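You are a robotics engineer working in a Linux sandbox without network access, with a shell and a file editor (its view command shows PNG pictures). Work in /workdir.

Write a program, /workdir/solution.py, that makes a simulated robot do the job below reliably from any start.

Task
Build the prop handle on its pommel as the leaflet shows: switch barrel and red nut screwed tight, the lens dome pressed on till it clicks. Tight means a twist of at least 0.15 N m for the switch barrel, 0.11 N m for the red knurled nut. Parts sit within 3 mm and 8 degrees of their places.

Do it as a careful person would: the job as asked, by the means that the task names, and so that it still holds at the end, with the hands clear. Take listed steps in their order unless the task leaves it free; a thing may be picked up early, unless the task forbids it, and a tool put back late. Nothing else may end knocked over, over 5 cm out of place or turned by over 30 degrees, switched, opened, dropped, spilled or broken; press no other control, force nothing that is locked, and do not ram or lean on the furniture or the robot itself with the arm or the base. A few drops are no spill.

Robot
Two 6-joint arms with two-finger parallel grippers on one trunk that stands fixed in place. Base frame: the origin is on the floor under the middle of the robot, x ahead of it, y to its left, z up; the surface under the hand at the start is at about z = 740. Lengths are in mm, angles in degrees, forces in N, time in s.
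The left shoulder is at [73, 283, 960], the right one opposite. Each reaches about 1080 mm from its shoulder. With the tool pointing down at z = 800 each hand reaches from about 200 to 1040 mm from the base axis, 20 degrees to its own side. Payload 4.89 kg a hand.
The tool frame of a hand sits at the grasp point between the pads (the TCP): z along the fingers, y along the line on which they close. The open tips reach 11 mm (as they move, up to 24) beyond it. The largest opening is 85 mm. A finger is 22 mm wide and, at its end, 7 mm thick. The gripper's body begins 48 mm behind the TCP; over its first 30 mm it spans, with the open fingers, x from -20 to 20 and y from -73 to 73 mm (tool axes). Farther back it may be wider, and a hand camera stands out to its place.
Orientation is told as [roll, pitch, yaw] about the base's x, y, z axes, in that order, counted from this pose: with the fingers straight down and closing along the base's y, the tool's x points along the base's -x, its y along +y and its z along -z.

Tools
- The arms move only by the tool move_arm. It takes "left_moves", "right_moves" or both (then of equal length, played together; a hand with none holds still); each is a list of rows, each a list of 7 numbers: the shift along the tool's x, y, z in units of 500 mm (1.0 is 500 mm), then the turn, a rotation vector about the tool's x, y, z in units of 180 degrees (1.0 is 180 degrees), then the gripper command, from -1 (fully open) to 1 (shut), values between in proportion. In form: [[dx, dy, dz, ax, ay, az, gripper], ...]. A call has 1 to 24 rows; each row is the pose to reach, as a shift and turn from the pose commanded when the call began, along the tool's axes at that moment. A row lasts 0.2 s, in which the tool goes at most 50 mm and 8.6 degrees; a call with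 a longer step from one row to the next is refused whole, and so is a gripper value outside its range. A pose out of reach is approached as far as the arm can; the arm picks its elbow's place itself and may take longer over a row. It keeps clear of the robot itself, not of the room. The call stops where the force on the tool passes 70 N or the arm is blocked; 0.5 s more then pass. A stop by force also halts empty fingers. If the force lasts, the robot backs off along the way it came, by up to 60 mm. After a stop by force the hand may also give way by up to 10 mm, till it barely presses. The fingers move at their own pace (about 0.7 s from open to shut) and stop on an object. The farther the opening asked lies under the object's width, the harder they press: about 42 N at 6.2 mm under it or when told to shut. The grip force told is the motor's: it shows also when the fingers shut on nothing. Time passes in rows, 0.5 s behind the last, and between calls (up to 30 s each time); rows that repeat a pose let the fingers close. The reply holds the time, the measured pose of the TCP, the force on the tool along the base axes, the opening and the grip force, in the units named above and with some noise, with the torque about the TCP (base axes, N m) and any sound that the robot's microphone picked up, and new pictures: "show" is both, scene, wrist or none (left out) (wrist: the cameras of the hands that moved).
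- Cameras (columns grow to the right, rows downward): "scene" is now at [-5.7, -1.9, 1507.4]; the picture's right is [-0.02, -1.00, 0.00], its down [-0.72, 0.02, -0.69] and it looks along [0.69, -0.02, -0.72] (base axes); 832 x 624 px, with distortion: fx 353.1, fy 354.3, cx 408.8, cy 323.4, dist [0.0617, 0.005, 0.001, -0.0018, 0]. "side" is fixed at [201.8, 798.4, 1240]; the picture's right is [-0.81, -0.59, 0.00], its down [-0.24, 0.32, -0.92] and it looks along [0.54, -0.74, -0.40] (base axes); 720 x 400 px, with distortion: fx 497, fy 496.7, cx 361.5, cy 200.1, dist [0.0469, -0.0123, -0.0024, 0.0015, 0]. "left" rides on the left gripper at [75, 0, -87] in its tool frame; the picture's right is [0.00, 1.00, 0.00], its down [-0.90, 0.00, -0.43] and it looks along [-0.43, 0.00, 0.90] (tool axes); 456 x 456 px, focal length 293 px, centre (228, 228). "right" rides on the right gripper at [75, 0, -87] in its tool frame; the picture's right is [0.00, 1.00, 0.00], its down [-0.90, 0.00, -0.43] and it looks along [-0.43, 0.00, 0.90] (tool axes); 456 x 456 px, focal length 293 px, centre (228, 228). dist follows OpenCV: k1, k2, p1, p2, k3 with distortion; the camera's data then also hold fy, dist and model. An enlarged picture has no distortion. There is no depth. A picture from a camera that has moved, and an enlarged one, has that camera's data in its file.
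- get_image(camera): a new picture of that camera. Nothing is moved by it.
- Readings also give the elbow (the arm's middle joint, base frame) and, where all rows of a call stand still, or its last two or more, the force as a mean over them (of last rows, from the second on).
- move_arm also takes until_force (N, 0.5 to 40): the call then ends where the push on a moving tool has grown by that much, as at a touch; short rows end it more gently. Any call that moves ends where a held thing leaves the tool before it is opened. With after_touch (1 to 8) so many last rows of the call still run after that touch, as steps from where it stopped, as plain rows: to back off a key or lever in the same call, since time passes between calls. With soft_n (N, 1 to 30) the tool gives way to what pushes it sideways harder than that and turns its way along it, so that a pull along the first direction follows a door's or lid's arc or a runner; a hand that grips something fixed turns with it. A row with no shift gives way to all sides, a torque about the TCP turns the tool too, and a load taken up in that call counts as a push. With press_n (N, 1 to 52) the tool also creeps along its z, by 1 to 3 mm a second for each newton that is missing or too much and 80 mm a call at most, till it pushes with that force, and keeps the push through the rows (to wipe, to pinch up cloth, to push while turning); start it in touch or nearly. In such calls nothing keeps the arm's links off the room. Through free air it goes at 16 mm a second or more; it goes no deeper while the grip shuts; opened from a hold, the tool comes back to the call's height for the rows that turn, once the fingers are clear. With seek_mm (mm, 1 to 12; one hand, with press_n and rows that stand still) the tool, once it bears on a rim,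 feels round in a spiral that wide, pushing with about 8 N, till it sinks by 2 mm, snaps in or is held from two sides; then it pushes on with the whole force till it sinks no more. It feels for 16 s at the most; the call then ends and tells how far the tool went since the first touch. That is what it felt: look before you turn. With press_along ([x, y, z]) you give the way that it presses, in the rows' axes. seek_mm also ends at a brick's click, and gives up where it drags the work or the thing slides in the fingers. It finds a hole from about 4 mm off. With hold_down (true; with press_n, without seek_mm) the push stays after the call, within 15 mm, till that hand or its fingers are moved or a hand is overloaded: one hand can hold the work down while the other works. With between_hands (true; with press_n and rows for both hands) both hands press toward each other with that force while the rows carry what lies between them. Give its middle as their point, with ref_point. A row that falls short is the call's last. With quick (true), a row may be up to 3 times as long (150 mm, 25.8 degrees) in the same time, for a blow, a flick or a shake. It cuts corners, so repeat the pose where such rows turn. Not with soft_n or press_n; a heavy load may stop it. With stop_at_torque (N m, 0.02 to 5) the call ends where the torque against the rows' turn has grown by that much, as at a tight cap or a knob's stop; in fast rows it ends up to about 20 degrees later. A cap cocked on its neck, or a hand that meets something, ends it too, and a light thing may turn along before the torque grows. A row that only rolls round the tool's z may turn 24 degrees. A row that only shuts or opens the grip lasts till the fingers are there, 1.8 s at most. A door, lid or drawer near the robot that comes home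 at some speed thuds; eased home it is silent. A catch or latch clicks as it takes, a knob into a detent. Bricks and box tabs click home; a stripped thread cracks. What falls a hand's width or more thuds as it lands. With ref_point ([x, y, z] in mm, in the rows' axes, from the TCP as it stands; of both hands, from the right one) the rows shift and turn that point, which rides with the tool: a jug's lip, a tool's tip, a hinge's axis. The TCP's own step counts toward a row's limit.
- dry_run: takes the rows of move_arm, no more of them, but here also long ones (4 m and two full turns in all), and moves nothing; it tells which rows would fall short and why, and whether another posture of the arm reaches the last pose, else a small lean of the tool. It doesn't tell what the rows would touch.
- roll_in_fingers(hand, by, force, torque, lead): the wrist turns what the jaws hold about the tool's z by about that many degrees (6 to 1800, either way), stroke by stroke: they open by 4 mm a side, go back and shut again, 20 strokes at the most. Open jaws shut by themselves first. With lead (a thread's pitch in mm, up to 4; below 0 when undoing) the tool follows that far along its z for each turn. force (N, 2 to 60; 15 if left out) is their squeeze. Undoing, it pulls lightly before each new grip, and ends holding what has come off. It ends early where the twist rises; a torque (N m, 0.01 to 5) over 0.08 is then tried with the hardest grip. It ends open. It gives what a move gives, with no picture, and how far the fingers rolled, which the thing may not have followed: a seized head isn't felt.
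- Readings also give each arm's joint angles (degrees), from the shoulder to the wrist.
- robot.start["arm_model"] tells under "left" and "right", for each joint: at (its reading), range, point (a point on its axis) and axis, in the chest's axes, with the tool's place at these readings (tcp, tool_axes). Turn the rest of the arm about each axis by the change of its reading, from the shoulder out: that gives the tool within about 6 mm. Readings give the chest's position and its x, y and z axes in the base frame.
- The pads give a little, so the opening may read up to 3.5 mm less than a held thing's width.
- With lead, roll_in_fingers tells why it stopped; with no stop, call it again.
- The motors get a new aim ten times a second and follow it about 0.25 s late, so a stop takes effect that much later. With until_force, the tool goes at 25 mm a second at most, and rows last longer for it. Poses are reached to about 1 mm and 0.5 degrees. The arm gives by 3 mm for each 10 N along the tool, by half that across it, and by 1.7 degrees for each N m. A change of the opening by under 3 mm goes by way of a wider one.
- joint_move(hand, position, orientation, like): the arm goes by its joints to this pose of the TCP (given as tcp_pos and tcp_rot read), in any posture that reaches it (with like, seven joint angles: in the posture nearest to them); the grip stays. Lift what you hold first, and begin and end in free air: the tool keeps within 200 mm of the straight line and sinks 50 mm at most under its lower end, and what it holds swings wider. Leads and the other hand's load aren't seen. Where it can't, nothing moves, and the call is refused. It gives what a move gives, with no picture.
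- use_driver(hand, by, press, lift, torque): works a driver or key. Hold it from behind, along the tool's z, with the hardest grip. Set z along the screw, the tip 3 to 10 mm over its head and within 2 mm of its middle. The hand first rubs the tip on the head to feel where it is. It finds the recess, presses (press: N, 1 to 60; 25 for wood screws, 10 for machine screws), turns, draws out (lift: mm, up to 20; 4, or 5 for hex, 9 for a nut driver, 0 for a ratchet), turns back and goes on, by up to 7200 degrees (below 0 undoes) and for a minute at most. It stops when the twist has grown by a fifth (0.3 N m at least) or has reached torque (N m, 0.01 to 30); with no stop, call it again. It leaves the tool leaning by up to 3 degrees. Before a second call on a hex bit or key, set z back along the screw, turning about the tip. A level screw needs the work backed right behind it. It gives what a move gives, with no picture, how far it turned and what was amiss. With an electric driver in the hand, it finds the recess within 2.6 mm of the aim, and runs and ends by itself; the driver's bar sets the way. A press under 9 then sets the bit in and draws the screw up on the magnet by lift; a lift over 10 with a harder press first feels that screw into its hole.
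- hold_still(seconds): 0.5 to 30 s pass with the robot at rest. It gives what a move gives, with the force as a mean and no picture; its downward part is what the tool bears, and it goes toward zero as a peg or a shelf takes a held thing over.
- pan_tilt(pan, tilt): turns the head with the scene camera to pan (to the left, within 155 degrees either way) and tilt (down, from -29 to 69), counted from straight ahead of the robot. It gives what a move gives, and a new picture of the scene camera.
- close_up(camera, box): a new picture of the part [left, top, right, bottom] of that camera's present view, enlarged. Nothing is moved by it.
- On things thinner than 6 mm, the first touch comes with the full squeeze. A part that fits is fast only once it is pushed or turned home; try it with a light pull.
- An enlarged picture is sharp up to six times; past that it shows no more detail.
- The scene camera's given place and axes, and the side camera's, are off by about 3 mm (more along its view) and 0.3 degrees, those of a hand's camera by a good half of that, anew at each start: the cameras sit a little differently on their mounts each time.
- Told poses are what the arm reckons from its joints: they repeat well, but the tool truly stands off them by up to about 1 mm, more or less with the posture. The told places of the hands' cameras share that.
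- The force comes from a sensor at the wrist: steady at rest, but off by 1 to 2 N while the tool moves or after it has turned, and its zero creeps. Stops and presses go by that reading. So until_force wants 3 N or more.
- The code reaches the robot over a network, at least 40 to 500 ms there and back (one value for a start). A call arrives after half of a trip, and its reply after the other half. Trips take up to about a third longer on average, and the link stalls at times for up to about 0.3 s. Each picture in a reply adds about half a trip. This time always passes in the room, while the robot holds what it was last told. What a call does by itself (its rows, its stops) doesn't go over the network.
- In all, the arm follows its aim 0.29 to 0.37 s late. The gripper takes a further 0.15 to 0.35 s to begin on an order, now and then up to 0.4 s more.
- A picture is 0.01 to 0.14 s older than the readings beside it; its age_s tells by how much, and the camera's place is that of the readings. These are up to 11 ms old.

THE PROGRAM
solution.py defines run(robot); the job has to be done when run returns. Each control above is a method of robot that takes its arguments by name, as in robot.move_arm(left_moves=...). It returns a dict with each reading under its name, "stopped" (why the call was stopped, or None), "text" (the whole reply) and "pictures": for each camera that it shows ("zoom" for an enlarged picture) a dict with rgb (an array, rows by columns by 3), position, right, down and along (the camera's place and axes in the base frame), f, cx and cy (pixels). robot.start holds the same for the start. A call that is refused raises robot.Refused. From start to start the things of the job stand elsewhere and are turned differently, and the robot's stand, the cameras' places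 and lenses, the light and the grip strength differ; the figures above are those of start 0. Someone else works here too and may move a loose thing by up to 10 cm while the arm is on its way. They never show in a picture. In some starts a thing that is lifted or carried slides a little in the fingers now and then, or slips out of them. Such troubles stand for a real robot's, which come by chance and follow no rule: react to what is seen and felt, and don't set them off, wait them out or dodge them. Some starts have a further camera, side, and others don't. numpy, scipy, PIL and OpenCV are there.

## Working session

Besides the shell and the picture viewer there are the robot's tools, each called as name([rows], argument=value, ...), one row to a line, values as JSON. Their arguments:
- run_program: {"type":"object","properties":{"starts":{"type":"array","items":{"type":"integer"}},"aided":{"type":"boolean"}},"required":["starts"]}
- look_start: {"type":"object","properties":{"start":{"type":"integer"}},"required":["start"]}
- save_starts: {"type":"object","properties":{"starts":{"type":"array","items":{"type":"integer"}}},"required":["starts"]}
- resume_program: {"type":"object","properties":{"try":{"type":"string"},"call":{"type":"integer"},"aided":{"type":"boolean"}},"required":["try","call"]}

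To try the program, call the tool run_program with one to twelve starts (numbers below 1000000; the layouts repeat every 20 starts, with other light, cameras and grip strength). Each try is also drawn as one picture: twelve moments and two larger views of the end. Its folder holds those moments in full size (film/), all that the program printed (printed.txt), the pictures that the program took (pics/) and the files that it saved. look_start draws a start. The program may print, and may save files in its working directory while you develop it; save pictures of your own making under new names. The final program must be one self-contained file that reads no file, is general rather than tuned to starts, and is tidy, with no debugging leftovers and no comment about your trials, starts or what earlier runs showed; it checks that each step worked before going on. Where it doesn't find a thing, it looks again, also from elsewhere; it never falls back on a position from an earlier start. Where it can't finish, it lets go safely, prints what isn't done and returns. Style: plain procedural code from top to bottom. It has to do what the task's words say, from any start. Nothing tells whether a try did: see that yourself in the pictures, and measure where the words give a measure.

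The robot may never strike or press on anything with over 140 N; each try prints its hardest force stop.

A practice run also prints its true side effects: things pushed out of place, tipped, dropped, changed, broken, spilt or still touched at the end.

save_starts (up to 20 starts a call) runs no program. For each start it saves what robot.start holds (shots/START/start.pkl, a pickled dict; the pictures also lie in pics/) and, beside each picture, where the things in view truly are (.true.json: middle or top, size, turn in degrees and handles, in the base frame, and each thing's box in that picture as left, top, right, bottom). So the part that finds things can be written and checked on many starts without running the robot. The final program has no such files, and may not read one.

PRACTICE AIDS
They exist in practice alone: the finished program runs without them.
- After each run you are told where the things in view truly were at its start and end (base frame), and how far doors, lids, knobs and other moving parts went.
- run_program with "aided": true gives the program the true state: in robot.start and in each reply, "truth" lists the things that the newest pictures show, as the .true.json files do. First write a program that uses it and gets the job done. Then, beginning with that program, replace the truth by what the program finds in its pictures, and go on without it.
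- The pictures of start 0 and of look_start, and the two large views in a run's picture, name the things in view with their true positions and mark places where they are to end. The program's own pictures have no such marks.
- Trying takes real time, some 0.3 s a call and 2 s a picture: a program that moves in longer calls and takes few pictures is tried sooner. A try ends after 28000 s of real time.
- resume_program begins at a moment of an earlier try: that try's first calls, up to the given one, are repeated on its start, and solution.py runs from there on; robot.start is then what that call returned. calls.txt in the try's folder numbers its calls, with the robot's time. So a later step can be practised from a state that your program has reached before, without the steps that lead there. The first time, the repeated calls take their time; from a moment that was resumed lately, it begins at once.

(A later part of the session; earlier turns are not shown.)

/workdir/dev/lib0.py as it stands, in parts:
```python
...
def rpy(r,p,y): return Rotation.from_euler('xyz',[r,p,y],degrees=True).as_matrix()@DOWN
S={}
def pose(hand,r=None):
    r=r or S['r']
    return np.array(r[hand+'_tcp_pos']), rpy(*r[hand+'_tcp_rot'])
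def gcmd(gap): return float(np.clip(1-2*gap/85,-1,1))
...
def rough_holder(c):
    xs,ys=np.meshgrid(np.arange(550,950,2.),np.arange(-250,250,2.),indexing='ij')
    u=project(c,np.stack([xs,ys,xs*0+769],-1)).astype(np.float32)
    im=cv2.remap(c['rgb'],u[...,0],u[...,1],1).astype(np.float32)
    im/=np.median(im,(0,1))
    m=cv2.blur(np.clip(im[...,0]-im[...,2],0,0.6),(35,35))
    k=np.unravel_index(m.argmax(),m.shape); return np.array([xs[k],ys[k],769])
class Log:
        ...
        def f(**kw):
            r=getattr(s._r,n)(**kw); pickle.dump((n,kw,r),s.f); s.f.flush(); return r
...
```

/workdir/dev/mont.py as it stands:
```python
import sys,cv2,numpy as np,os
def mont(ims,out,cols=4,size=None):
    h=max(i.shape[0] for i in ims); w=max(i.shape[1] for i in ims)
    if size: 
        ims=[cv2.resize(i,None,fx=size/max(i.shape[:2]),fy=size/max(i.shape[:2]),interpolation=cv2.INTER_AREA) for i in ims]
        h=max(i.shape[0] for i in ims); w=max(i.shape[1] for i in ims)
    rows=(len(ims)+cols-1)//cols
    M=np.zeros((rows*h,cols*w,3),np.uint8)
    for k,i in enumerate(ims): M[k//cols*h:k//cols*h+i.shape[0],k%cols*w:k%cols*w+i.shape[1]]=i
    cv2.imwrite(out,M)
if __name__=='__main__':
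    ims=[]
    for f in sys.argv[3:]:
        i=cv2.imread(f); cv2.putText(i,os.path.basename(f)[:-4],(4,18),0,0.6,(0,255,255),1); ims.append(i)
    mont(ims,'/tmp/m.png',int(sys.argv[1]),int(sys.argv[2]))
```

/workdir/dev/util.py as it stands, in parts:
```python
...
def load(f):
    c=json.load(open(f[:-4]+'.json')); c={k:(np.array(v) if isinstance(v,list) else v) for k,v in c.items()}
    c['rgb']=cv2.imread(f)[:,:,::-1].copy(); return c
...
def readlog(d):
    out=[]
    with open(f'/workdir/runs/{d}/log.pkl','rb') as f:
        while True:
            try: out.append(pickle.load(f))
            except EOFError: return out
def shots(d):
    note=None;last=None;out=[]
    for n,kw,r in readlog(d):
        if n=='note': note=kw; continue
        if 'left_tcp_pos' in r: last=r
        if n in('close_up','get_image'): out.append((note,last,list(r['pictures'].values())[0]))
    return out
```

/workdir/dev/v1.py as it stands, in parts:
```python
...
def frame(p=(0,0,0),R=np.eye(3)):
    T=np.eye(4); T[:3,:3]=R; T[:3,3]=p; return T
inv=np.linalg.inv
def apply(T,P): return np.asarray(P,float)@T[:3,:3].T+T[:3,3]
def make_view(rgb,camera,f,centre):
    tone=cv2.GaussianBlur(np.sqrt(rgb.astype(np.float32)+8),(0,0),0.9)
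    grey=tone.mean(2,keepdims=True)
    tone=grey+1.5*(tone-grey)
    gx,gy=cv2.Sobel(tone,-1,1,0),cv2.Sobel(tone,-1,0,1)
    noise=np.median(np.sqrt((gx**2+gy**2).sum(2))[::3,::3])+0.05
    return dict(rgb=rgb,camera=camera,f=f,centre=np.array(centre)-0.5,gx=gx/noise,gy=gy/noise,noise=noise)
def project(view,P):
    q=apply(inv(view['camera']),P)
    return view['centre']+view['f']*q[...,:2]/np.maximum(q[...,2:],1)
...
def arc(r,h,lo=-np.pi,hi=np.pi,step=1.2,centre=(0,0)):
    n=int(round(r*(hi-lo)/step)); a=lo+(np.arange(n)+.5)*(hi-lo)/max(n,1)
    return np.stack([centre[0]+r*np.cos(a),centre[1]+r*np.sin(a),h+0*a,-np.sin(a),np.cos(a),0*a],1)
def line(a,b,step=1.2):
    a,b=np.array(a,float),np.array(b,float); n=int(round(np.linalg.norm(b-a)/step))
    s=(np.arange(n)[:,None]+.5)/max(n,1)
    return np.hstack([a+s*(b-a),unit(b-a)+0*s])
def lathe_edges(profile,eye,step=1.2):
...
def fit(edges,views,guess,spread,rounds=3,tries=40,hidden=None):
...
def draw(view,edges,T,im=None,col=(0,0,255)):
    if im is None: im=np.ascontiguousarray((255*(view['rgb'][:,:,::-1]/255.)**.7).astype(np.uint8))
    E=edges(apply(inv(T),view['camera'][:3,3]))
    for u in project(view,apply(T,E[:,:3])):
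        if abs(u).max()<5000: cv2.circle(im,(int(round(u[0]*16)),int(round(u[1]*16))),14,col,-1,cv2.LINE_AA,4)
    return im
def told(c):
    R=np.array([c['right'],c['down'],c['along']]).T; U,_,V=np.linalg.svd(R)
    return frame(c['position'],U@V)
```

View /tmp/m.png

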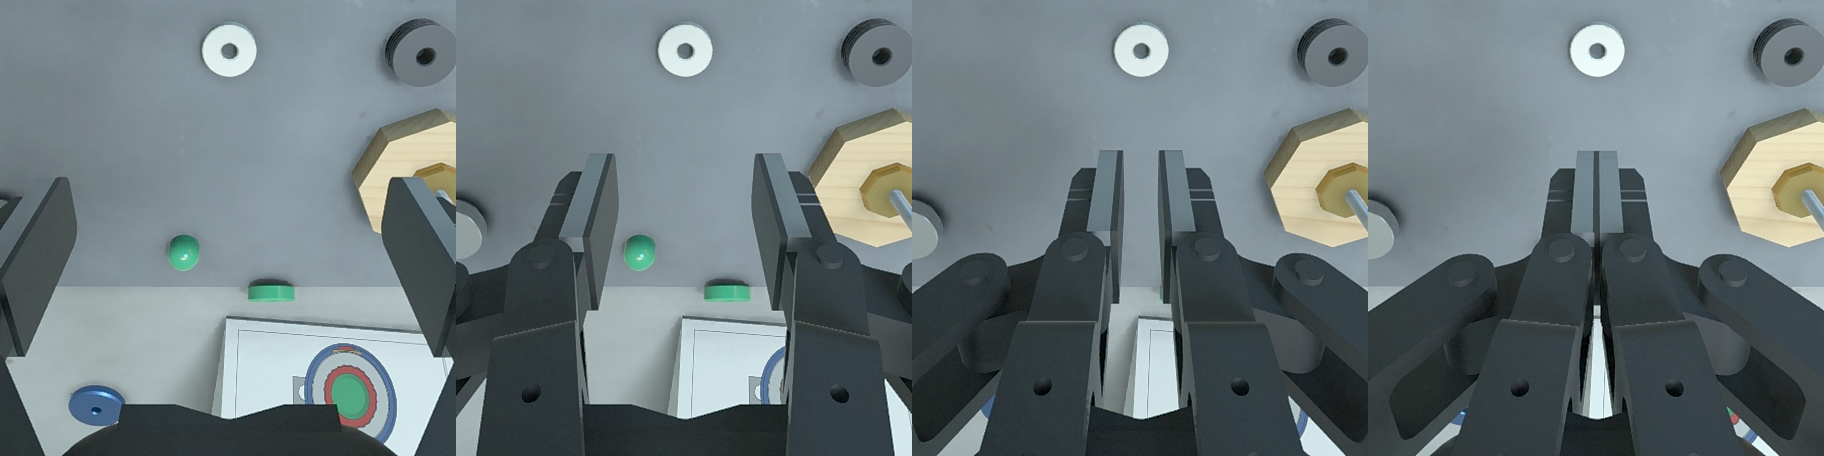

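```bash
cd /workdir && cat > dev/calib3.py <<'EOF'
from calib import *
MOUNT=frame([75,0,-87.5],np.array([[0,1,0],[-np.cos(np.radians(25.5)),0,-np.sin(np.radians(25.5))],[-np.sin(np.radians(25.5)),0,np.cos(np.radians(25.5))]]).T)
def padm(yi,yo,zt,zr,xf,xb,zt2,yi2,zp,xp):
    E=[]
    for s in(1,-1):
        E+=[line((xb,s*yi,zr+1),(xb,s*yi,zt-3)),line((xb+3,s*yi,zt),(xf-3,s*yi,zt),.7),line((xf,s*(yi+1.5),zt2),(xf,s*(yo-.5),zt2),.4),
            line((xf,s*yo,zt-1),(xf,s*yo,zr+8)),line((xf,s*yi2,zt-2),(xf,s*yi2,zr+3)),line((xb,s*(yi+.5),zr),(xb,s*(yi+3.5),zr),.4),
            line((xp,s*11,zp),(xp,s*15,zp),.4)]
    E=np.vstack(E); return lambda eye:E
def descend(f,par,inst,spread,steps=(.4,.2,.1,.05),fixed=(),recentre=None):
    par=np.array(par,float)
    def total(par,keep=False):
        tot=[]
        for it in inst:
            T,s=fit(f(*par),it[0],it[1],np.array(spread)*(1 if keep else .3),rounds=2 if keep else 1,tries=20 if keep else 2); tot.append(s)
            if keep: it[1]=T
        return np.mean(tot)
    for st in steps:
        total(par,True); best=total(par)
        for k in range(len(par)):
            if k in fixed: continue
            for sg in(1,-1):
                while True:
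                    q=par.copy(); q[k]+=sg*st; s=total(q)
                    if s>best+.001: best=s; par=q
                    else: break
        print(par,round(best,3))
    total(par,True)
    return par
def tipm(r,r1,h1,r0): 
    prof=[(0,-25),(r,-25),(r1,-h1),(r0,0),(0,0)]
    return lambda eye: np.vstack(lathe_edges(prof,eye,.4))
def octa(r,h,step=2,idx=range(8)):
    c=[(r*np.cos(k*np.pi/4),r*np.sin(k*np.pi/4),h) for k in range(9)]
    return [line(c[k],c[k+1],step) for k in idx]
def holdm(r,r1,h1):
    E=np.vstack(octa(r,0)+octa(r1,h1)); return lambda eye:E
if __name__=='__main__':
    inst=[]
    par=[42.6,50,11,-26.5,11,-11,11,44,-48,19.5]
    al=[]
    for s in range(20):
        st=pickle.load(open(f'/workdir/shots/{s}/start.pkl','rb'))
        for h in('left','right'):
            c=st['pictures'][h]; v=make_view(c['rgb'],MOUNT,c['f'],(c['cx'],c['cy']))
            p,R=lib0.pose(h,st); al.append([*R.T@c['along']*100,*R.T@(c['position']-p)])
            inst.append([[v],fit(padm(*par),[v],frame(),[2,2,2,.2,.2,.2],rounds=3)[0]])
    print(np.mean(al,0))
    par=descend(padm,par,inst,[.5,.5,.5,.02,.02,.02],fixed=(0,5,9),steps=(.8,.4,.2,.1))
    res=[]
    for it in inst:
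        it[1],s=fit(padm(*par),it[0],frame(),[2,2,2,.2,.2,.2],rounds=3)
        res.append([*it[1][:3,3],*np.degrees(Rotation.from_matrix(it[1][:3,:3]).as_rotvec()),s])
    res=np.array(res); print(res.mean(0),res.std(0),res[:,6].min())
    im=draw(inst[0][0][0],padm(*par),inst[0][1]); cv2.imwrite('/tmp/m.png',cv2.resize(im[250:],None,fx=3,fy=3))
    for d in ('005_start1','005_start10','005_start13'):
        sh=shots(d); H=lib0.rough_holder(readlog(d)[0][2]['pictures']['scene'])
        for h in('left','right'):
            c=[c for n,r,c in sh if n==('fingers',h)][0]
            K,s=fit(padm(*par),[make_view(c['rgb'],MOUNT,c['f'],(c['cx'],c['cy']))],frame(),[2,2,2,.2,.2,.2])
            fix=inv(MOUNT)@inv(K)@MOUNT
            V=lambda k:[make_view(c['rgb'],told(c)@fix,c['f'],(c['cx'],c['cy'])) for n,r,c in sh if n==(k,h)]
            hv=V('holder'); tv=V('rod')
            T,s1=fit(holdm(45,17,3),hv,frame(H),[6,6,3,.1,.1,6],rounds=4)
            U,s2=fit(tipm(3.9,3.95,2.3,3.05),tv,frame(T[:3,3]+[0,0,130]),[1,1,2,.1,.1,0],rounds=3)
            U2,s3=fit(tipm(3.9,3.95,2.3,3.05),tv[:2],U,[1,1,2,.1,.1,0],rounds=3)
            U3,s4=fit(tipm(3.9,3.95,2.3,3.05),tv[2:4],U,[1,1,2,.1,.1,0],rounds=3)
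            print(d,h,K[:3,3],'holder',T[:3,3],round(np.degrees(T[1,0]),2),round(s1,2),'tip',U[:3,3],round(s2,2),U2[:3,3]-U[:3,3],round(s3,2),U3[:3,3]-U[:3,3],round(s4,2))
            pickle.dump((hv,T,tv,U),open(f'/tmp/rod_{d}_{h}.pkl','wb'))
EOF
cd dev && time python3 calib3.py
```

```text
[-43.03  -0.02  90.27  74.98   0.08 -87.66]
[ 42.6  49.2  10.2 -26.5  11.  -11.   11.   44.  -48.   19.5] 0.75
[ 42.6  49.2  10.6 -26.5  11.  -11.   11.   44.  -48.   19.5] 0.756
[ 42.6  49.   10.6 -26.5  11.  -11.   11.   44.  -48.   19.5] 0.769
[ 42.6  49.   10.6 -26.5  10.9 -11.   11.   44.  -48.   19.5] 0.771
[ 0.33  0.32 -0.31 -0.02 -0.01  0.    0.77] [1.15 1.12 1.7  0.06 0.04 0.04 0.02] 0.7250803873241531
005_start1 left [ 0.33  2.03 -0.84] holder [687.35 -52.5  770.09] -0.05 0.61 tip [687.48 -52.3  899.34] 0.47 [-0.39 -0.09  0.45] 0.48 [-0.01  0.15  0.06] 0.55
005_start1 right [-0.21 -0.66 -0.21] holder [687.16 -51.99 769.23] 0.01 0.69 tip [687.37 -52.08 899.15] 0.69 [-0.05 -0.   -0.01] 0.66 [-0.   -0.05  0.13] 0.71
005_start10 left [0.13 1.08 2.5 ] holder [739.43  -1.87 770.32] -0.04 0.65 tip [739.34  -2.01 899.65] 0.55 [-0.04  0.24 -0.13] 0.59 [-0.01  0.05  0.05] 0.73
005_start10 right [ 1.11 -0.74 -0.65] holder [738.67  -2.42 770.81] 0.07 0.66 tip [738.7   -2.61 900.09] 0.57 [-0.23  0.12  0.19] 0.59 [-0.01 -0.11  0.04] 0.66
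005_start13 left [ 0.63  0.32 -2.01] holder [786.83  -1.92 769.18] 0.09 0.64 tip [787.08  -1.66 898.72] 0.58 [ 0.17 -0.02 -0.1 ] 0.6 [-0.08 -0.11  0.18] 0.59
005_start13 right [ 1.17 -1.68  0.71] holder [787.46  -1.12 769.64] -0.08 0.69 tip [787.71  -0.95 899.47] 0.63 [-0.09 -0.02  0.15] 0.65 [-0.05  0.05  0.17] 0.59
real	0m18.888s
user	0m20.597s
sys	0m0.931s
```

View /tmp/m.png

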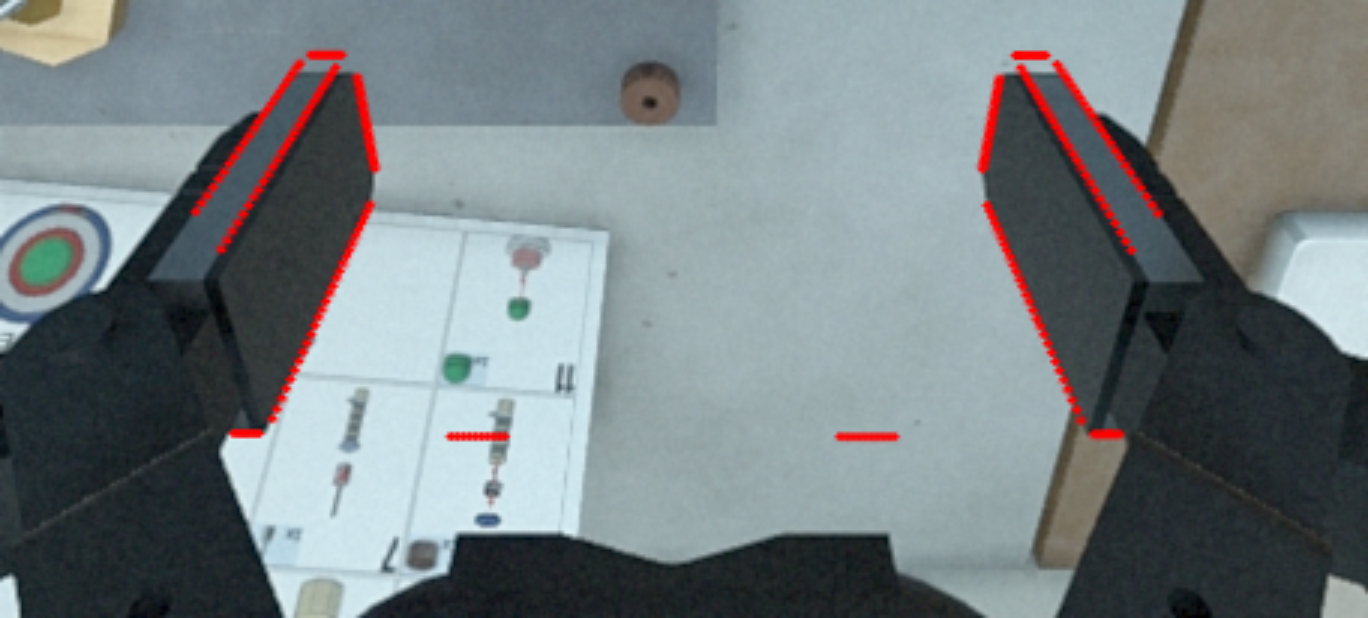

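```bash
cd /workdir && cat > dev/calib4.py <<'EOF'
from calib3 import *
def padm(yi,yo,zt,zr,xf,xb,zt2,yi2,zp,xp,zr2):
    E=[]
    for s in(1,-1):
        E+=[line((xb,s*yi,zr+1),(xb,s*yi,zt-3)),line((xb+3,s*yi,zt),(xf-4,s*yi,zt),.7),line((xf,s*(yi+1),zt2),(xf,s*(yo-.5),zt2),.4),
            line((xf,s*yo,zt-4),(xf,s*yo,zr+2)),line((xf,s*yi2,zt-4),(xf,s*yi2,zr+2)),line((xb,s*(yi+.5),zr),(xb,s*(yi+3.5),zr),.4),
            line((xp,s*13,zp),(xp,s*18,zp),.4),line((xf,s*44.5,zr2),(xf,s*48.5,zr2),.4)]
    E=np.vstack(E); return lambda eye:E
if __name__=='__main__':
    inst=[]
    par=[42.6,49,10.6,-26,11,-11,7.3,44,-48,-9,-30]
    for s in range(20):
        st=pickle.load(open(f'/workdir/shots/{s}/start.pkl','rb'))
        for h in('left','right'):
            c=st['pictures'][h]; v=make_view(c['rgb'],MOUNT,c['f'],(c['cx'],c['cy']))
            inst.append([[v],fit(padm(*par),[v],frame(),[2,2,2,.2,.2,.2],rounds=3)[0]])
    v,T=inst[0][0][0],inst[0][1]
    def back(u,axis,val):
        C=inv(T)@MOUNT; d=C[:3,:3]@[(u[0]/3-228)/v['f'],(u[1]/3+250-228)/v['f'],1]; return C[:3,3]+d*(val-C[axis,3])/d[axis]
    print(back((320,73),0,11),back((180,281),0,11),back((500,535),2,-48),back((245,428),0,-11),back((460,535),2,-48),back((570,535),2,-48))
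    par[6]=back((320,73),0,11)[2]; par[10]=back((180,281),0,11)[2]; par[9]=back((500,535),2,-48)[0]; par[3]=back((245,428),0,-11)[2]
    par=descend(padm,par,inst,[.5,.5,.5,.05,.05,.05],fixed=(0,5,8),steps=(.4,.2,.1,.05))
    res=[]
    for it in inst:
        it[1],s=fit(padm(*par),it[0],frame(),[2,2,2,.3,.3,.3],rounds=3)
        res.append([*it[1][:3,3],*np.degrees(Rotation.from_matrix(it[1][:3,:3]).as_rotvec()),s])
    res=np.array(res); print(res.mean(0),res.std(0),res[:,6].min())
    im=draw(inst[0][0][0],padm(*par),inst[0][1]); cv2.imwrite('/tmp/m.png',cv2.resize(im[250:],None,fx=3,fy=3))
    R=[pickle.load(open(f,'rb')) for f in glob.glob('/tmp/rod_*.pkl')]
    hp=descend(holdm,[45,17,3],[[r[0],r[1]] for r in R],[.5,.5,.5,.1,.1,.2],steps=(.8,.4,.2,.1))
    tp=descend(tipm,[3.9,3.95,2.3,3.05],[[[v],r[3]] for r in R for v in r[2]],[.3,.3,.1,.1,.1,0],steps=(.2,.1,.05))
    for d in ('005_start1','005_start10','005_start13'):
        sh=shots(d); H=lib0.rough_holder(readlog(d)[0][2]['pictures']['scene'])
        for h in('left','right'):
            c=[c for n,r,c in sh if n==('fingers',h)][0]
            K,s=fit(padm(*par),[make_view(c['rgb'],MOUNT,c['f'],(c['cx'],c['cy']))],frame(),[2,2,2,.3,.3,.3])
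            fix=inv(MOUNT)@inv(K)@MOUNT
            V=lambda k:[make_view(c['rgb'],told(c)@fix,c['f'],(c['cx'],c['cy'])) for n,r,c in sh if n==(k,h)]
            hv=V('holder'); tv=V('rod')
            T,s1=fit(holdm(*hp),hv,frame(H),[6,6,3,.1,.1,6],rounds=4)
            U,s2=fit(tipm(*tp),tv,frame(T[:3,3]+[0,0,130]),[1,1,2,.1,.1,0],rounds=3)
            U2,s3=fit(tipm(*tp),tv[:2],U,[1,1,2,.1,.1,0],rounds=3)
            U3,s4=fit(tipm(*tp),tv[2:4],U,[1,1,2,.1,.1,0],rounds=3)
            print(d,h,K[:3,3],'holder',T[:3,3],round(np.degrees(T[1,0]),2),round(s1,2),'tip',U[:3,3],round(s2,2),U2[:3,3]-U[:3,3],round(s3,2),U3[:3,3]-U[:3,3],round(s4,2))
EOF
cd dev && time python3 calib4.py
```

```text
[ 11.   -45.55   7.11] [ 11.   -45.93 -26.55] [  9.29 -12.37 -48.  ] [-11.   -45.06 -25.55] [  9.28 -15.23 -48.  ] [  9.3   -7.36 -48.  ]
[ 42.6   49.    11.   -26.35  11.   -11.     7.11  44.   -48.     9.29 -26.55] 0.884
[ 42.6   49.    10.8  -26.35  11.   -11.     7.11  44.   -48.     9.29 -26.55] 0.887
[ 42.6   49.    10.8  -26.25  11.   -11.     7.11  43.9  -48.     9.29 -26.55] 0.894
[ 42.6   49.    10.8  -26.25  11.   -11.     7.11  43.9  -48.     9.29 -26.55] 0.893
[ 0.33  0.32 -0.55 -0.02  0.02 -0.01  0.89] [1.14 1.12 1.71 0.07 0.08 0.06 0.02] 0.8531480054312761
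[45.  18.6  2.2] 0.765
[45.  18.6  2.2] 0.766
[45.  18.6  2.2] 0.766
[45.  18.5  2.6] 0.778
[3.9  3.95 2.3  3.05] 0.667
[3.9  3.95 2.2  3.05] 0.674
[3.95 3.95 2.15 3.05] 0.685
005_start1 left [ 0.28  2.03 -1.11] holder [687.27 -52.49 769.49] -0.05 0.74 tip [687.48 -52.28 899.  ] 0.45 [-0.47 -0.1   0.46] 0.49 [-0.01  0.15 -0.07] 0.53
005_start1 right [-0.21 -0.68 -0.46] holder [687.23 -52.   769.39] -0.05 0.84 tip [687.36 -52.09 899.04] 0.68 [ 0.04 -0.02 -0.15] 0.67 [-0.02 -0.    0.09] 0.7
005_start10 left [0.08 1.08 2.29] holder [739.27  -1.9  769.36] -0.02 0.76 tip [739.33  -2.02 899.27] 0.56 [-0.09  0.28 -0.24] 0.64 [-0.01  0.07 -0.1 ] 0.75
005_start10 right [ 1.05 -0.74 -0.96] holder [738.57  -2.47 770.1 ] 0.07 0.72 tip [738.68  -2.63 899.76] 0.54 [-0.33  0.13  0.18] 0.63 [ 0.01 -0.04  0.29] 0.64
005_start13 left [ 0.6   0.33 -2.27] holder [786.83  -1.89 768.98] 0.14 0.76 tip [787.    -1.64 898.53] 0.6 [ 0.25 -0.01 -0.18] 0.63 [-0.01 -0.09  0.04] 0.63
005_start13 right [ 1.15 -1.66  0.46] holder [787.48  -1.12 769.6 ] -0.01 0.85 tip [787.59  -0.94 899.39] 0.66 [ 0.08 -0.01 -0.08] 0.7 [-0.01  0.02  0.1 ] 0.63
real	0m28.046s
user	0m29.692s
sys	0m0.891s
```

View /tmp/m.png

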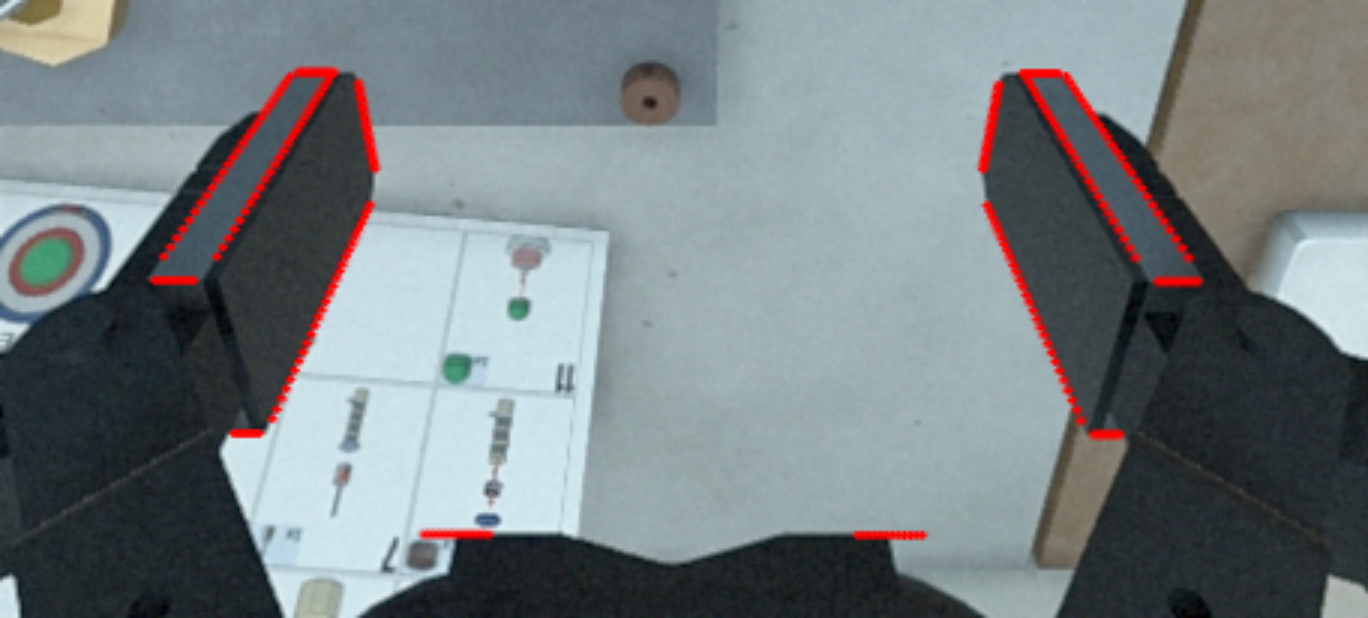

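```bash
cd /workdir
cat > dev/lib1.py <<'EOF'
MOUNT=frame([75,0,-87.5],np.array([[0,1,0],[-np.cos(np.radians(25.5)),0,-np.sin(np.radians(25.5))],[-np.sin(np.radians(25.5)),0,np.cos(np.radians(25.5))]]).T)
def padm(yi=42.6,yo=49,zt=10.8,zr=-26.25,xf=11,xb=-11,zt2=7.1,yi2=43.9,zp=-48,xp=9.3,zr2=-26.55):
    E=[]
    for s in(1,-1):
        E+=[line((xb,s*yi,zr+1),(xb,s*yi,zt-3)),line((xb+3,s*yi,zt),(xf-4,s*yi,zt),.7),line((xf,s*(yi+1),zt2),(xf,s*(yo-.5),zt2),.4),
            line((xf,s*yo,zt-4),(xf,s*yo,zr+2)),line((xf,s*yi2,zt-4),(xf,s*yi2,zr+2)),line((xb,s*(yi+.5),zr),(xb,s*(yi+3.5),zr),.4),
            line((xp,s*9,zp),(xp,s*14,zp),.4),line((xf,s*44.5,zr2),(xf,s*48.5,zr2),.4)]
    E=np.vstack(E); return lambda eye:E
def tipm(eye): return np.vstack(lathe_edges([(0,-25),(3.95,-25),(3.95,-2.15),(3.05,0),(0,0)],eye,.4))
def octa(r,h,step=2):
    c=[(r*np.cos(k*np.pi/4),r*np.sin(k*np.pi/4),h) for k in range(9)]
    return [line(c[k],c[k+1],step) for k in range(8)]
def holdm(eye): return np.vstack(octa(45,0)+octa(18.5,2.6))
def ringm(r,H,c,cz,rh=5.35,rb=4.5,hz=.85):
    prof=[(0,-H/2),(r-c,-H/2),(r,-H/2+cz),(r,H/2-cz),(r-c,H/2),(0,H/2)] if c>0 else [(0,-H/2),(r,-H/2),(r,H/2),(0,H/2)]
    return lambda eye: np.vstack(lathe_edges(prof,eye)+[arc(rh,H/2,step=.7),arc(rb,H/2-hz,step=.7)])
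def domem(r=10.5,H=17,h0=6.8):
    a=np.linspace(0,np.pi/2,10)
    prof=[(0,-H/2),(r,-H/2)]+list(zip(r*np.cos(a),h0-H/2+(H-h0)*np.sin(a)))
    return lambda eye: np.vstack(lathe_edges(prof,eye,.6)+[arc(r,h0-H/2,np.arctan2(eye[1],eye[0])-1.3,np.arctan2(eye[1],eye[0])+1.3,.6)])
def barm(eye): return np.vstack(lathe_edges([(0,-55.5),(17.75,-55.5),(17.75,-18.3),(17,-17.5),(0,-17.5)],eye)+lathe_edges([(0,-17),(3.95,-17),(3.95,53.35),(3.05,55.5),(0,55.5)],eye))
FIX={}; AIM={}; GAP={}
def meas(h): p,R=pose(h); return frame(p,R)
def calibrate(robot,h):
    c=robot.get_image(camera=h)['pictures'][h]
    K,s=fit(padm(),[make_view(c['rgb'],MOUNT,c['f'],(c['cx'],c['cy']))],frame(),[2,2,2,.3,.3,.3])
    FIX[h]=inv(K)@MOUNT; AIM[h]=meas(h); GAP[h]=85
def look(robot,h,P,half):
    C=meas(h)@FIX[h]; q=apply(inv(C),P); u=228+293.4*q[:2]/q[2]; w=half*293.4/q[2]; u=np.clip(u,w,456-w)
    c=robot.close_up(camera=h,box=[float(x) for x in (u[0]-w,u[1]-w,u[0]+w,u[1]+w)])['pictures']['zoom']
    tool=told(c)@inv(MOUNT); tool[:3,3]=meas(h)[:3,3]
    return make_view(c['rgb'],tool@FIX[h],c['f'],(c['cx'],c['cy']))
def rv(R): return np.degrees(Rotation.from_matrix(R).as_rotvec())
def say(h,tag=''):
    r=S['r']; M=meas(h)
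    extra=[l[:230] for l in r['text'].split('\n') if not l.startswith(('t:','left_','right_','chest','head','right joints','left joints'))]
    print(tag,'t',r['t'],r[h+'_tcp_pos'],'yaw',r[h+'_tcp_rot'][2],'err',np.round(M[:3,3]-AIM[h][:3,3],1),np.round(rv(M[:3,:3]@AIM[h][:3,:3].T),1),'F',r[h+'_contact_force'],'Tz',r[h+'_ft_torque'][2],'gap',r[h+'_finger_gap'],r[h+'_gripper_force'],*extra)
def go(robot,h,p=None,R=None,gap=None,step=45,ang=8,hold=0,tag=None,**kw):
    if gap is not None: GAP[h]=gap
    g=gcmd(GAP[h]); A=AIM[h]
    T=frame(A[:3,3] if p is None else p,A[:3,:3] if R is None else R)
    D=inv(A)@T; d=D[:3,3]; w=rv(D[:3,:3])
    n=max(1,int(np.ceil(max(np.linalg.norm(d)/step,np.linalg.norm(w)/ang)-1e-6)))
    rows=[[*map(float,np.round(d*i/n/500,8)),*map(float,np.round(w*i/n/180,8)),g] for i in range(1,n+1)]
    S['r']=robot.move_arm(**{h+'_moves':rows+[rows[-1]]*hold},**kw); AIM[h]=T
    if tag is not None: say(h,tag)
    if S['r']['stopped'] or 'press_n' in kw: AIM[h][2,3]=meas(h)[2,3]
    return S['r']
def tipz(gap): return 24.6-57.15+np.sqrt(57.15**2-((gap-10)/2)**2)
EOF
cat > dev/e5.py <<'EOF'
np.set_printoptions(precision=2,suppress=True)
def pick(robot,h,P,m,D,H,top=960):
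    P=np.array(P,float)
    go(robot,h,[P[0],P[1],top],gap=D+16); go(robot,h,P+[0,0,65],hold=1)
    T,s=fit(m,[look(robot,h,P,D/2+10)],frame(P),[3,3,1,2,2,0],rounds=4); print('seen',T[:3,3],s)
    z=P[2]-H/2+1.5+tipz(D)
    go(robot,h,[T[0,3],T[1,3],z+20],tag='pre'); go(robot,h,[T[0,3],T[1,3],z],step=5,until_force=6,tag='down')
    G=inv(meas(h))@T
    go(robot,h,gap=0,tag='shut'); go(robot,h,[T[0,3],T[1,3],top])
    return G
def inhand(robot,h,G,m,D):
    T,s=fit(m,[look(robot,h,(meas(h)@G)[:3,3],D/2+8)],meas(h)@G,[1,1,1,2,2,0]); G2=inv(meas(h))@T
    print('in hand',G[:3,3],G2[:3,3],np.degrees(G2[:2,2]),s); return G2
def run(robot):
    robot=Log(robot)
    S['r']=robot.start; h='right'; calibrate(robot,h)
    tip=np.array([787,-2,899.])
    V=[]
    for d in[(-10,-30,50),(-10,30,50)]:
        go(robot,h,tip+d,rpy(0,0,0),hold=1,tag='look'); V.append(look(robot,h,tip,20))
    U,s=fit(tipm,V,frame(tip),[2,2,2,.1,.1,0],rounds=4); tip=U[:3,3]; print('tip',tip,s)
    for d in[(0,0,50),(0,0,49),(0,0,48),(1,0,48),(1,0,48),(0,0,50),(0,0,49)]: go(robot,h,tip+d,tag='small')
    for d in[(0,0,48),(0,0,45),(1,0,45),(1,.3,45),(0,0,60)]: go(robot,h,tip+d,until_force=5,tag='guarded')
    m=ringm(14.5,8,.6,.7); G=pick(robot,h,[706,-124,755],m,29,8)
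    go(robot,h,tip+[0,0,45],hold=1); G=inhand(robot,h,G,m,29)
    off=-AIM[h][:3,:3]@G[:3,3]+[0,0,4]
    go(robot,h,tip+off+[0,0,4],tag='over'); go(robot,h,tip+off+[0,0,-12],step=2,until_force=5,tag='on')
    go(robot,h,tip+off+[0,0,-64],step=5,until_force=8,tag='down'); robot.get_image(camera=h)
    go(robot,h,gap=45,tag='open'); go(robot,h,tip+[0,0,80]); robot.get_image(camera=h)
    P=np.array([642,-217,806.5])
    go(robot,h,P+[0,0,170]); V=[]
    for d in[(-10,-30,100),(-10,30,100)]:
        go(robot,h,P+d,hold=1); V.append(look(robot,h,P+[0,0,55],20))
    U,s=fit(tipm,V,frame(P+[0,0,55.5]),[2,2,2,.1,.1,0],rounds=4); B=U[:3,3]; print('barrel tip',B,s)
    go(robot,h,B+[0,0,35],gap=25); go(robot,h,B+[0,0,-10],step=5,until_force=6,tag='down'); go(robot,h,gap=0,tag='shut')
    go(robot,h,B+[0,0,170]); go(robot,h,tip+[0,0,110],tag='over'); robot.get_image(camera=h)
    c=robot.start['pictures']['scene']; u=project0(c,tip+[0,0,30]); box=[float(x) for x in(u[0]-69,u[1]-52,u[0]+69,u[1]+52)]
    robot.close_up(camera='scene',box=box)
    go(robot,h,tip+[0,0,85],step=1.5,until_force=5,tag='touch')
    go(robot,h,hold=5,press_n=8,tag='press')
    print([t for t in robot.close_up(camera='scene',box=box)['truth'] if t['name'][:3] in('swi','whi')])
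    go(robot,h,R=rpy(0,0,-120),ang=20,press_n=6,tag='turn')
    print([t for t in robot.close_up(camera='scene',box=box)['truth'] if t['name'][:3] in('swi','whi')])
    S['r']=robot.roll_in_fingers(hand=h,by=720,lead=1.25,force=30,torque=0.2); say(h,'roll'); print(S['r']['text'])
    print([t for t in robot.close_up(camera='scene',box=box)['truth'] if t['name'][:3] in('swi','whi')])
EOF
(sed 's/def project(/def project0(/' dev/lib0.py; cat dev/v1.py dev/lib1.py dev/e5.py) > solution.py
```

```text
(no output)
```

run_program(starts=[0], aided=true)

```text
start 0: the program ran to its end; ended at 111 s after 52 calls; force stops 0; side effects: none; picture: runs/007_start0/film.png
truly, at the start (base frame, mm): belt collar middle [596.0, 353.0, 752.0], turned 157.0 degrees; leather grip ring middle [753.0, 337.0, 760.0], turned -173.0 degrees; brass spacer middle [737.0, 406.0, 744.0], turned -115.0 degrees; leather grip ring middle [650.0, 279.0, 760.0], turned -19.0 degrees; brass spacer middle [581.0, -76.0, 744.0], turned 135.0 degrees; leather grip ring middle [858.0, 320.0, 760.0], turned -61.0 degrees; brass spacer middle [742.0, 158.0, 755.0], turned -19.0 degrees; leather grip ring middle [574.0, 110.0, 749.0], turned 132.0 degrees; blue guard middle [1041.0, -242.0, 744.0], turned 141.0 degrees; green light ring middle [892.0, -94.0, 754.0], turned -80.0 degrees; finned neck middle [707.0, -21.0, 758.0], turned 75.0 degrees; white ring middle [706.0, -124.0, 755.0], turned -89.0 degrees; flared emitter middle [823.0, -274.0, 760.0], turned -107.0 degrees; switch barrel middle [642.0, -217.0, 806.0], turned 34.0 degrees; red knurled nut middle [639.0, -332.0, 757.0], turned 45.0 degrees; green lens dome middle [849.0, -155.0, 759.0], turned -7.0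 degrees
truly, at the end (base frame, mm): belt collar middle [596.0, 353.0, 752.0], turned 157.0 degrees; leather grip ring middle [753.0, 337.0, 760.0], turned -173.0 degrees; brass spacer middle [737.0, 406.0, 744.0], turned -115.0 degrees; leather grip ring middle [650.0, 279.0, 760.0], turned -19.0 degrees; brass spacer middle [581.0, -76.0, 744.0], turned 135.0 degrees; leather grip ring middle [858.0, 320.0, 760.0], turned -61.0 degrees; brass spacer middle [742.0, 158.0, 755.0], turned -19.0 degrees; leather grip ring middle [574.0, 110.0, 749.0], turned 132.0 degrees; blue guard middle [1041.0, -242.0, 744.0], turned 141.0 degrees; green light ring middle [892.0, -94.0, 754.0], turned -80.0 degrees; finned neck middle [707.0, -21.0, 758.0], turned 75.0 degrees; white ring middle [788.0, -2.0, 779.0], turned -91.0 degrees; flared emitter middle [823.0, -274.0, 760.0], turned -107.0 degrees; switch barrel middle [786.0, -2.0, 946.0], turned -83.0 degrees; red knurled nut middle [639.0, -332.0, 757.0], turned 45.0 degrees; green lens dome middle [849.0, -155.0, 759.0], turned -7.0 degrees
 [-0.9, -1.0, 1.5] Tz 0.03 gap 7.6 41.6
over t 51.5 [787.1, -1.6, 1009.6] yaw 0.0 err [-0.6  0.5  0.8] [0. 0. 0.] F [-0.3, 0.1, -0.6] Tz -0.01 gap 7.6 42.2
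touch t 55.1 [787.7, -1.9, 994.3] yaw 0.0 err [ 0.   0.2 10.5] [0. 0. 0.] F [0.6, -1.1, 1.3] Tz 0.03 gap 7.6 41.6 stopped in row 14 (right hand): the force on the tool changed by as much as was asked; the commanded pose now lies on the row's line, as far along as the tool got
press t 57.0 [787.5, -2.0, 994.3] yaw 0.0 err [-0.2  0.1  0. ] [0. 0. 0.] F [0.7, -1.4, 7.8] Tz 0.0 gap 7.6 41.6
[{'name': 'white ring', 'centre': [788.0, -2.0, 779.0], 'size': [29.0, 29.0, 8.0], 'yaw': -88.0, 'tilt': 0, 'foot_top_z': [775.0, 783.0]}, {'name': 'switch barrel', 'centre': [789.0, -4.0, 949.0], 'size': [36.0, 39.0, 111.0], 'yaw': 34.0, 'tilt': 0, 'foot_top_z': [893.0, 1005.0]}]
turn t 59.0 [787.0, -2.2, 993.8] yaw -120.0 err [-0.7 -0.1 -0.5] [ 0.1 -0.  -0. ] F [2.5, -6.2, 3.3] Tz -0.02 gap 7.6 42.0
[{'name': 'white ring', 'centre': [788.0, -2.0, 779.0], 'size': [29.0, 29.0, 8.0], 'yaw': -88.0, 'tilt': 0, 'foot_top_z': [775.0, 783.0]}, {'name': 'switch barrel', 'centre': [786.0, -1.0, 949.0], 'size': [36.0, 39.0, 111.0], 'yaw': -85.0, 'tilt': 0, 'foot_top_z': [893.0, 1004.0]}]
roll t 110.5 [787.5, -2.3, 991.4] yaw -119.9 err [-0.2 -0.2 -2.4] [-0.3  0.3  0.1] F [3.0, -4.6, -2.8] Tz -0.05 gap 13.2 0.1 fingers rolled: 720.0 strokes: 5
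t: 110.5
left_tcp_pos: [639.3, 339.0, 1081.3]
left_tcp_rot: [0.0, 0.0, 0.0]
left_contact_force: [-0.4, 0.3, 0.1]
left_mean force: [-0.24, 0.28, -0.06]
left_ft_torque: [-0.03, -0.04, 0.0]
left_finger_gap: 85.2
left_gripper_force: 0.1
left_joint angles: [-5.3, 11.0, 0.0, 86.9, 97.9, 90.0, -5.2]
left_elbow: [140.7, 420.0, 1377.0]
right_tcp_pos: [787.5, -2.3, 991.4]
right_tcp_rot: [-0.1, -0.4, -119.9]
right_contact_force: [3.0, -4.6, -2.8]
right_mean force: [3.12, -4.66, -2.79]
right_ft_torque: [0.6, 0.39, -0.05]
right_finger_gap: 13.2
right_gripper_force: 0.1
right_joint angles: [20.7, 52.7, 0.0, 34.9, 87.3, 90.2, 140.6]
right_elbow: [374.2, -294.1, 1218.0]
chest position: [-0.1, -0.0, 960.0]
chest axes: [[1.0, 0.0, 0.0], [0.0, 1.0, 0.0], [0.0, 0.0, 1.0]]
head pan, tilt: [-1.3, 46.2]
fingers rolled: 720.0
strokes: 5
[{'name': 'white ring', 'centre': [788.0, -2.0, 779.0], 'size': [29.0, 29.0, 8.0], 'yaw': -91.0, 'tilt': 0, 'foot_top_z': [775.0, 783.0]}, {'name': 'switch barrel', 'centre': [786.0, -2.0, 946.0], 'size': [36.0, 39.0, 111.0], 'yaw': -83.0, 'tilt': 0, 'foot_top_z': [891.0, 1002.0]}]
```

```bash
cd /workdir && cat runs/007_start0/printed.txt; python3 dev/mont.py 4 456 $(ls runs/007_start0/pics/*.png | tail -10)
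```

```text
look t 2.5 [776.6, -31.8, 949.2] yaw 0.0 err [-0.4  0.2  0.2] [0.  0.1 0. ] F [0.8, 0.4, -0.2] Tz 0.0 gap 85.2 0.0
look t 4.0 [776.4, 28.5, 948.8] yaw 0.0 err [-0.6  0.5 -0.2] [0.  0.1 0. ] F [0.4, 0.5, -0.6] Tz 0.0 gap 85.2 0.0
tip [787.69  -2.13 898.81] 0.627787526774186
small t 5.2 [787.6, -1.8, 949.3] yaw 0.1 err [-0.1  0.3  0.5] [0.1 0.1 0.1] F [0.7, 0.4, -0.8] Tz 0.01 gap 85.2 0.0
small t 6.1 [787.8, -1.7, 948.3] yaw 0.0 err [0.1 0.4 0.5] [0. 0. 0.] F [0.3, 0.6, -0.2] Tz 0.01 gap 85.2 0.1
small t 7.0 [787.9, -1.9, 947.0] yaw 0.0 err [0.2 0.2 0.2] [0. 0. 0.] F [0.4, 0.1, -0.2] Tz 0.02 gap 85.2 0.0
small t 7.9 [788.7, -2.0, 947.1] yaw 0.0 err [0.  0.1 0.3] [0.  0.1 0. ] F [0.1, -0.1, 0.3] Tz 0.01 gap 85.2 0.1
small t 8.8 [788.7, -2.0, 947.2] yaw 0.0 err [0.  0.1 0.4] [0.  0.1 0. ] F [0.0, 0.2, 0.1] Tz 0.0 gap 85.2 0.0
small t 9.7 [787.7, -1.9, 949.1] yaw 0.0 err [0.  0.2 0.3] [0.  0.1 0. ] F [1.4, -0.1, -0.7] Tz -0.01 gap 85.2 0.1
small t 10.6 [787.7, -1.8, 948.1] yaw 0.0 err [0.  0.3 0.3] [0. 0. 0.] F [0.5, 0.1, -0.6] Tz 0.01 gap 85.2 0.0
guarded t 11.5 [787.8, -1.8, 947.3] yaw 0.0 err [0.1 0.3 0.5] [0. 0. 0.] F [-0.1, 0.1, -0.5] Tz 0.0 gap 85.2 0.0
guarded t 12.4 [787.7, -2.0, 943.8] yaw 0.0 err [ 0.   0.1 -0. ] [0.  0.1 0. ] F [-0.1, 0.2, 0.5] Tz 0.01 gap 85.2 0.0
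guarded t 13.3 [788.7, -2.0, 944.3] yaw 0.0 err [0.  0.1 0.5] [0. 0. 0.] F [-0.4, 0.1, 0.1] Tz -0.01 gap 85.2 0.0
guarded t 14.2 [788.7, -2.0, 944.2] yaw 0.0 err [ 0.  -0.2  0.4] [0. 0. 0.] F [-0.1, 0.3, 0.0] Tz 0.0 gap 85.2 0.0
guarded t 15.5 [787.5, -2.0, 959.1] yaw 0.0 err [-0.2  0.1  0.3] [0. 0. 0.] F [0.6, -0.4, 0.0] Tz -0.01 gap 85.2 0.2
seen [ 705.49 -124.02  755.21] 0.8584295710012114
pre t 21.6 [705.5, -123.8, 796.8] yaw 0.0 err [0.  0.2 0.5] [0. 0. 0.] F [0.7, -0.3, 0.9] Tz 0.01 gap 45.2 0.1
down t 23.1 [705.2, -124.1, 776.5] yaw 0.0 err [-0.3 -0.1  0.2] [0.  0.1 0. ] F [-0.6, 0.4, 0.0] Tz 0.01 gap 45.2 0.0
shut t 24.6 [705.2, -124.1, 776.4] yaw 0.0 err [-0.3 -0.1  0.1] [0. 0. 0.] F [-0.1, 0.1, 0.0] Tz 0.02 gap 28.8 41.7
in hand [-0.33  0.08 21.29] [-0.52  0.03 21.59] [-0.27  0.19] 0.7758055987977883
over t 29.1 [787.0, -1.6, 928.8] yaw 0.0 err [-0.2  0.6  0.4] [0. 0. 0.] F [0.4, 0.2, -0.3] Tz 0.01 gap 28.8 41.7
on t 31.5 [787.2, -1.8, 912.4] yaw 0.0 err [0.  0.4 0. ] [0.  0.1 0. ] F [-0.6, -0.2, -0.1] Tz 0.0 gap 28.8 41.4
down t 34.4 [787.5, -1.7, 860.7] yaw 0.0 err [0.3 0.5 0.3] [0. 0. 0.] F [0.4, -0.2, -0.5] Tz 0.0 gap 28.8 42.4
open t 35.8 [787.5, -1.7, 860.8] yaw 0.0 err [0.3 0.5 0.4] [0.  0.1 0. ] F [-0.1, -0.2, 0.0] Tz 0.0 gap 44.8 0.1
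barrel tip [ 640.83 -215.    861.58] 0.4741084852471776
down t 46.6 [641.1, -214.6, 851.5] yaw 0.0 err [ 0.3  0.4 -0.1] [0.1 0.  0. ] F [-1.1, -0.1, 1.6] Tz 0.01 gap 24.8 0.1
shut t 48.1 [641.1, -214.8, 851.5] yaw 0.0 err [ 0.3  0.2 -0.1] [0. 0. 0.] F [-0.9, -1.0, 1.5] Tz 0.03 gap 7.6 41.6
over t 51.5 [787.1, -1.6, 1009.6] yaw 0.0 err [-0.6  0.5  0.8] [0. 0. 0.] F [-0.3, 0.1, -0.6] Tz -0.01 gap 7.6 42.2
touch t 55.1 [787.7, -1.9, 994.3] yaw 0.0 err [ 0.   0.2 10.5] [0. 0. 0.] F [0.6, -1.1, 1.3] Tz 0.03 gap 7.6 41.6 stopped in row 14 (right hand): the force on the tool changed by as much as was asked; the commanded pose now lies on the row's line, as far along as the tool got
press t 57.0 [787.5, -2.0, 994.3] yaw 0.0 err [-0.2  0.1  0. ] [0. 0. 0.] F [0.7, -1.4, 7.8] Tz 0.0 gap 7.6 41.6
[{'name': 'white ring', 'centre': [788.0, -2.0, 779.0], 'size': [29.0, 29.0, 8.0], 'yaw': -88.0, 'tilt': 0, 'foot_top_z': [775.0, 783.0]}, {'name': 'switch barrel', 'centre': [789.0, -4.0, 949.0], 'size': [36.0, 39.0, 111.0], 'yaw': 34.0, 'tilt': 0, 'foot_top_z': [893.0, 1005.0]}]
turn t 59.0 [787.0, -2.2, 993.8] yaw -120.0 err [-0.7 -0.1 -0.5] [ 0.1 -0.  -0. ] F [2.5, -6.2, 3.3] Tz -0.02 gap 7.6 42.0
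[{'name': 'white ring', 'centre': [788.0, -2.0, 779.0], 'size': [29.0, 29.0, 8.0], 'yaw': -88.0, 'tilt': 0, 'foot_top_z': [775.0, 783.0]}, {'name': 'switch barrel', 'centre': [786.0, -1.0, 949.0], 'size': [36.0, 39.0, 111.0], 'yaw': -85.0, 'tilt': 0, 'foot_top_z': [893.0, 1004.0]}]
roll t 110.5 [787.5, -2.3, 991.4] yaw -119.9 err [-0.2 -0.2 -2.4] [-0.3  0.3  0.1] F [3.0, -4.6, -2.8] Tz -0.05 gap 13.2 0.1 fingers rolled: 720.0 strokes: 5
t: 110.5
left_tcp_pos: [639.3, 339.0, 1081.3]
left_tcp_rot: [0.0, 0.0, 0.0]
left_contact_force: [-0.4, 0.3, 0.1]
left_mean force: [-0.24, 0.28, -0.06]
left_ft_torque: [-0.03, -0.04, 0.0]
left_finger_gap: 85.2
left_gripper_force: 0.1
left_joint angles: [-5.3, 11.0, 0.0, 86.9, 97.9, 90.0, -5.2]
left_elbow: [140.7, 420.0, 1377.0]
right_tcp_pos: [787.5, -2.3, 991.4]
right_tcp_rot: [-0.1, -0.4, -119.9]
right_contact_force: [3.0, -4.6, -2.8]
right_mean force: [3.12, -4.66, -2.79]
right_ft_torque: [0.6, 0.39, -0.05]
right_finger_gap: 13.2
right_gripper_force: 0.1
right_joint angles: [20.7, 52.7, 0.0, 34.9, 87.3, 90.2, 140.6]
right_elbow: [374.2, -294.1, 1218.0]
chest position: [-0.1, -0.0, 960.0]
chest axes: [[1.0, 0.0, 0.0], [0.0, 1.0, 0.0], [0.0, 0.0, 1.0]]
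head pan, tilt: [-1.3, 46.2]
fingers rolled: 720.0
strokes: 5
[{'name': 'white ring', 'centre': [788.0, -2.0, 779.0], 'size': [29.0, 29.0, 8.0], 'yaw': -91.0, 'tilt': 0, 'foot_top_z': [775.0, 783.0]}, {'name': 'switch barrel', 'centre': [786.0, -2.0, 946.0], 'size': [36.0, 39.0, 111.0], 'yaw': -83.0, 'tilt': 0, 'foot_top_z': [891.0, 1002.0]}]
```

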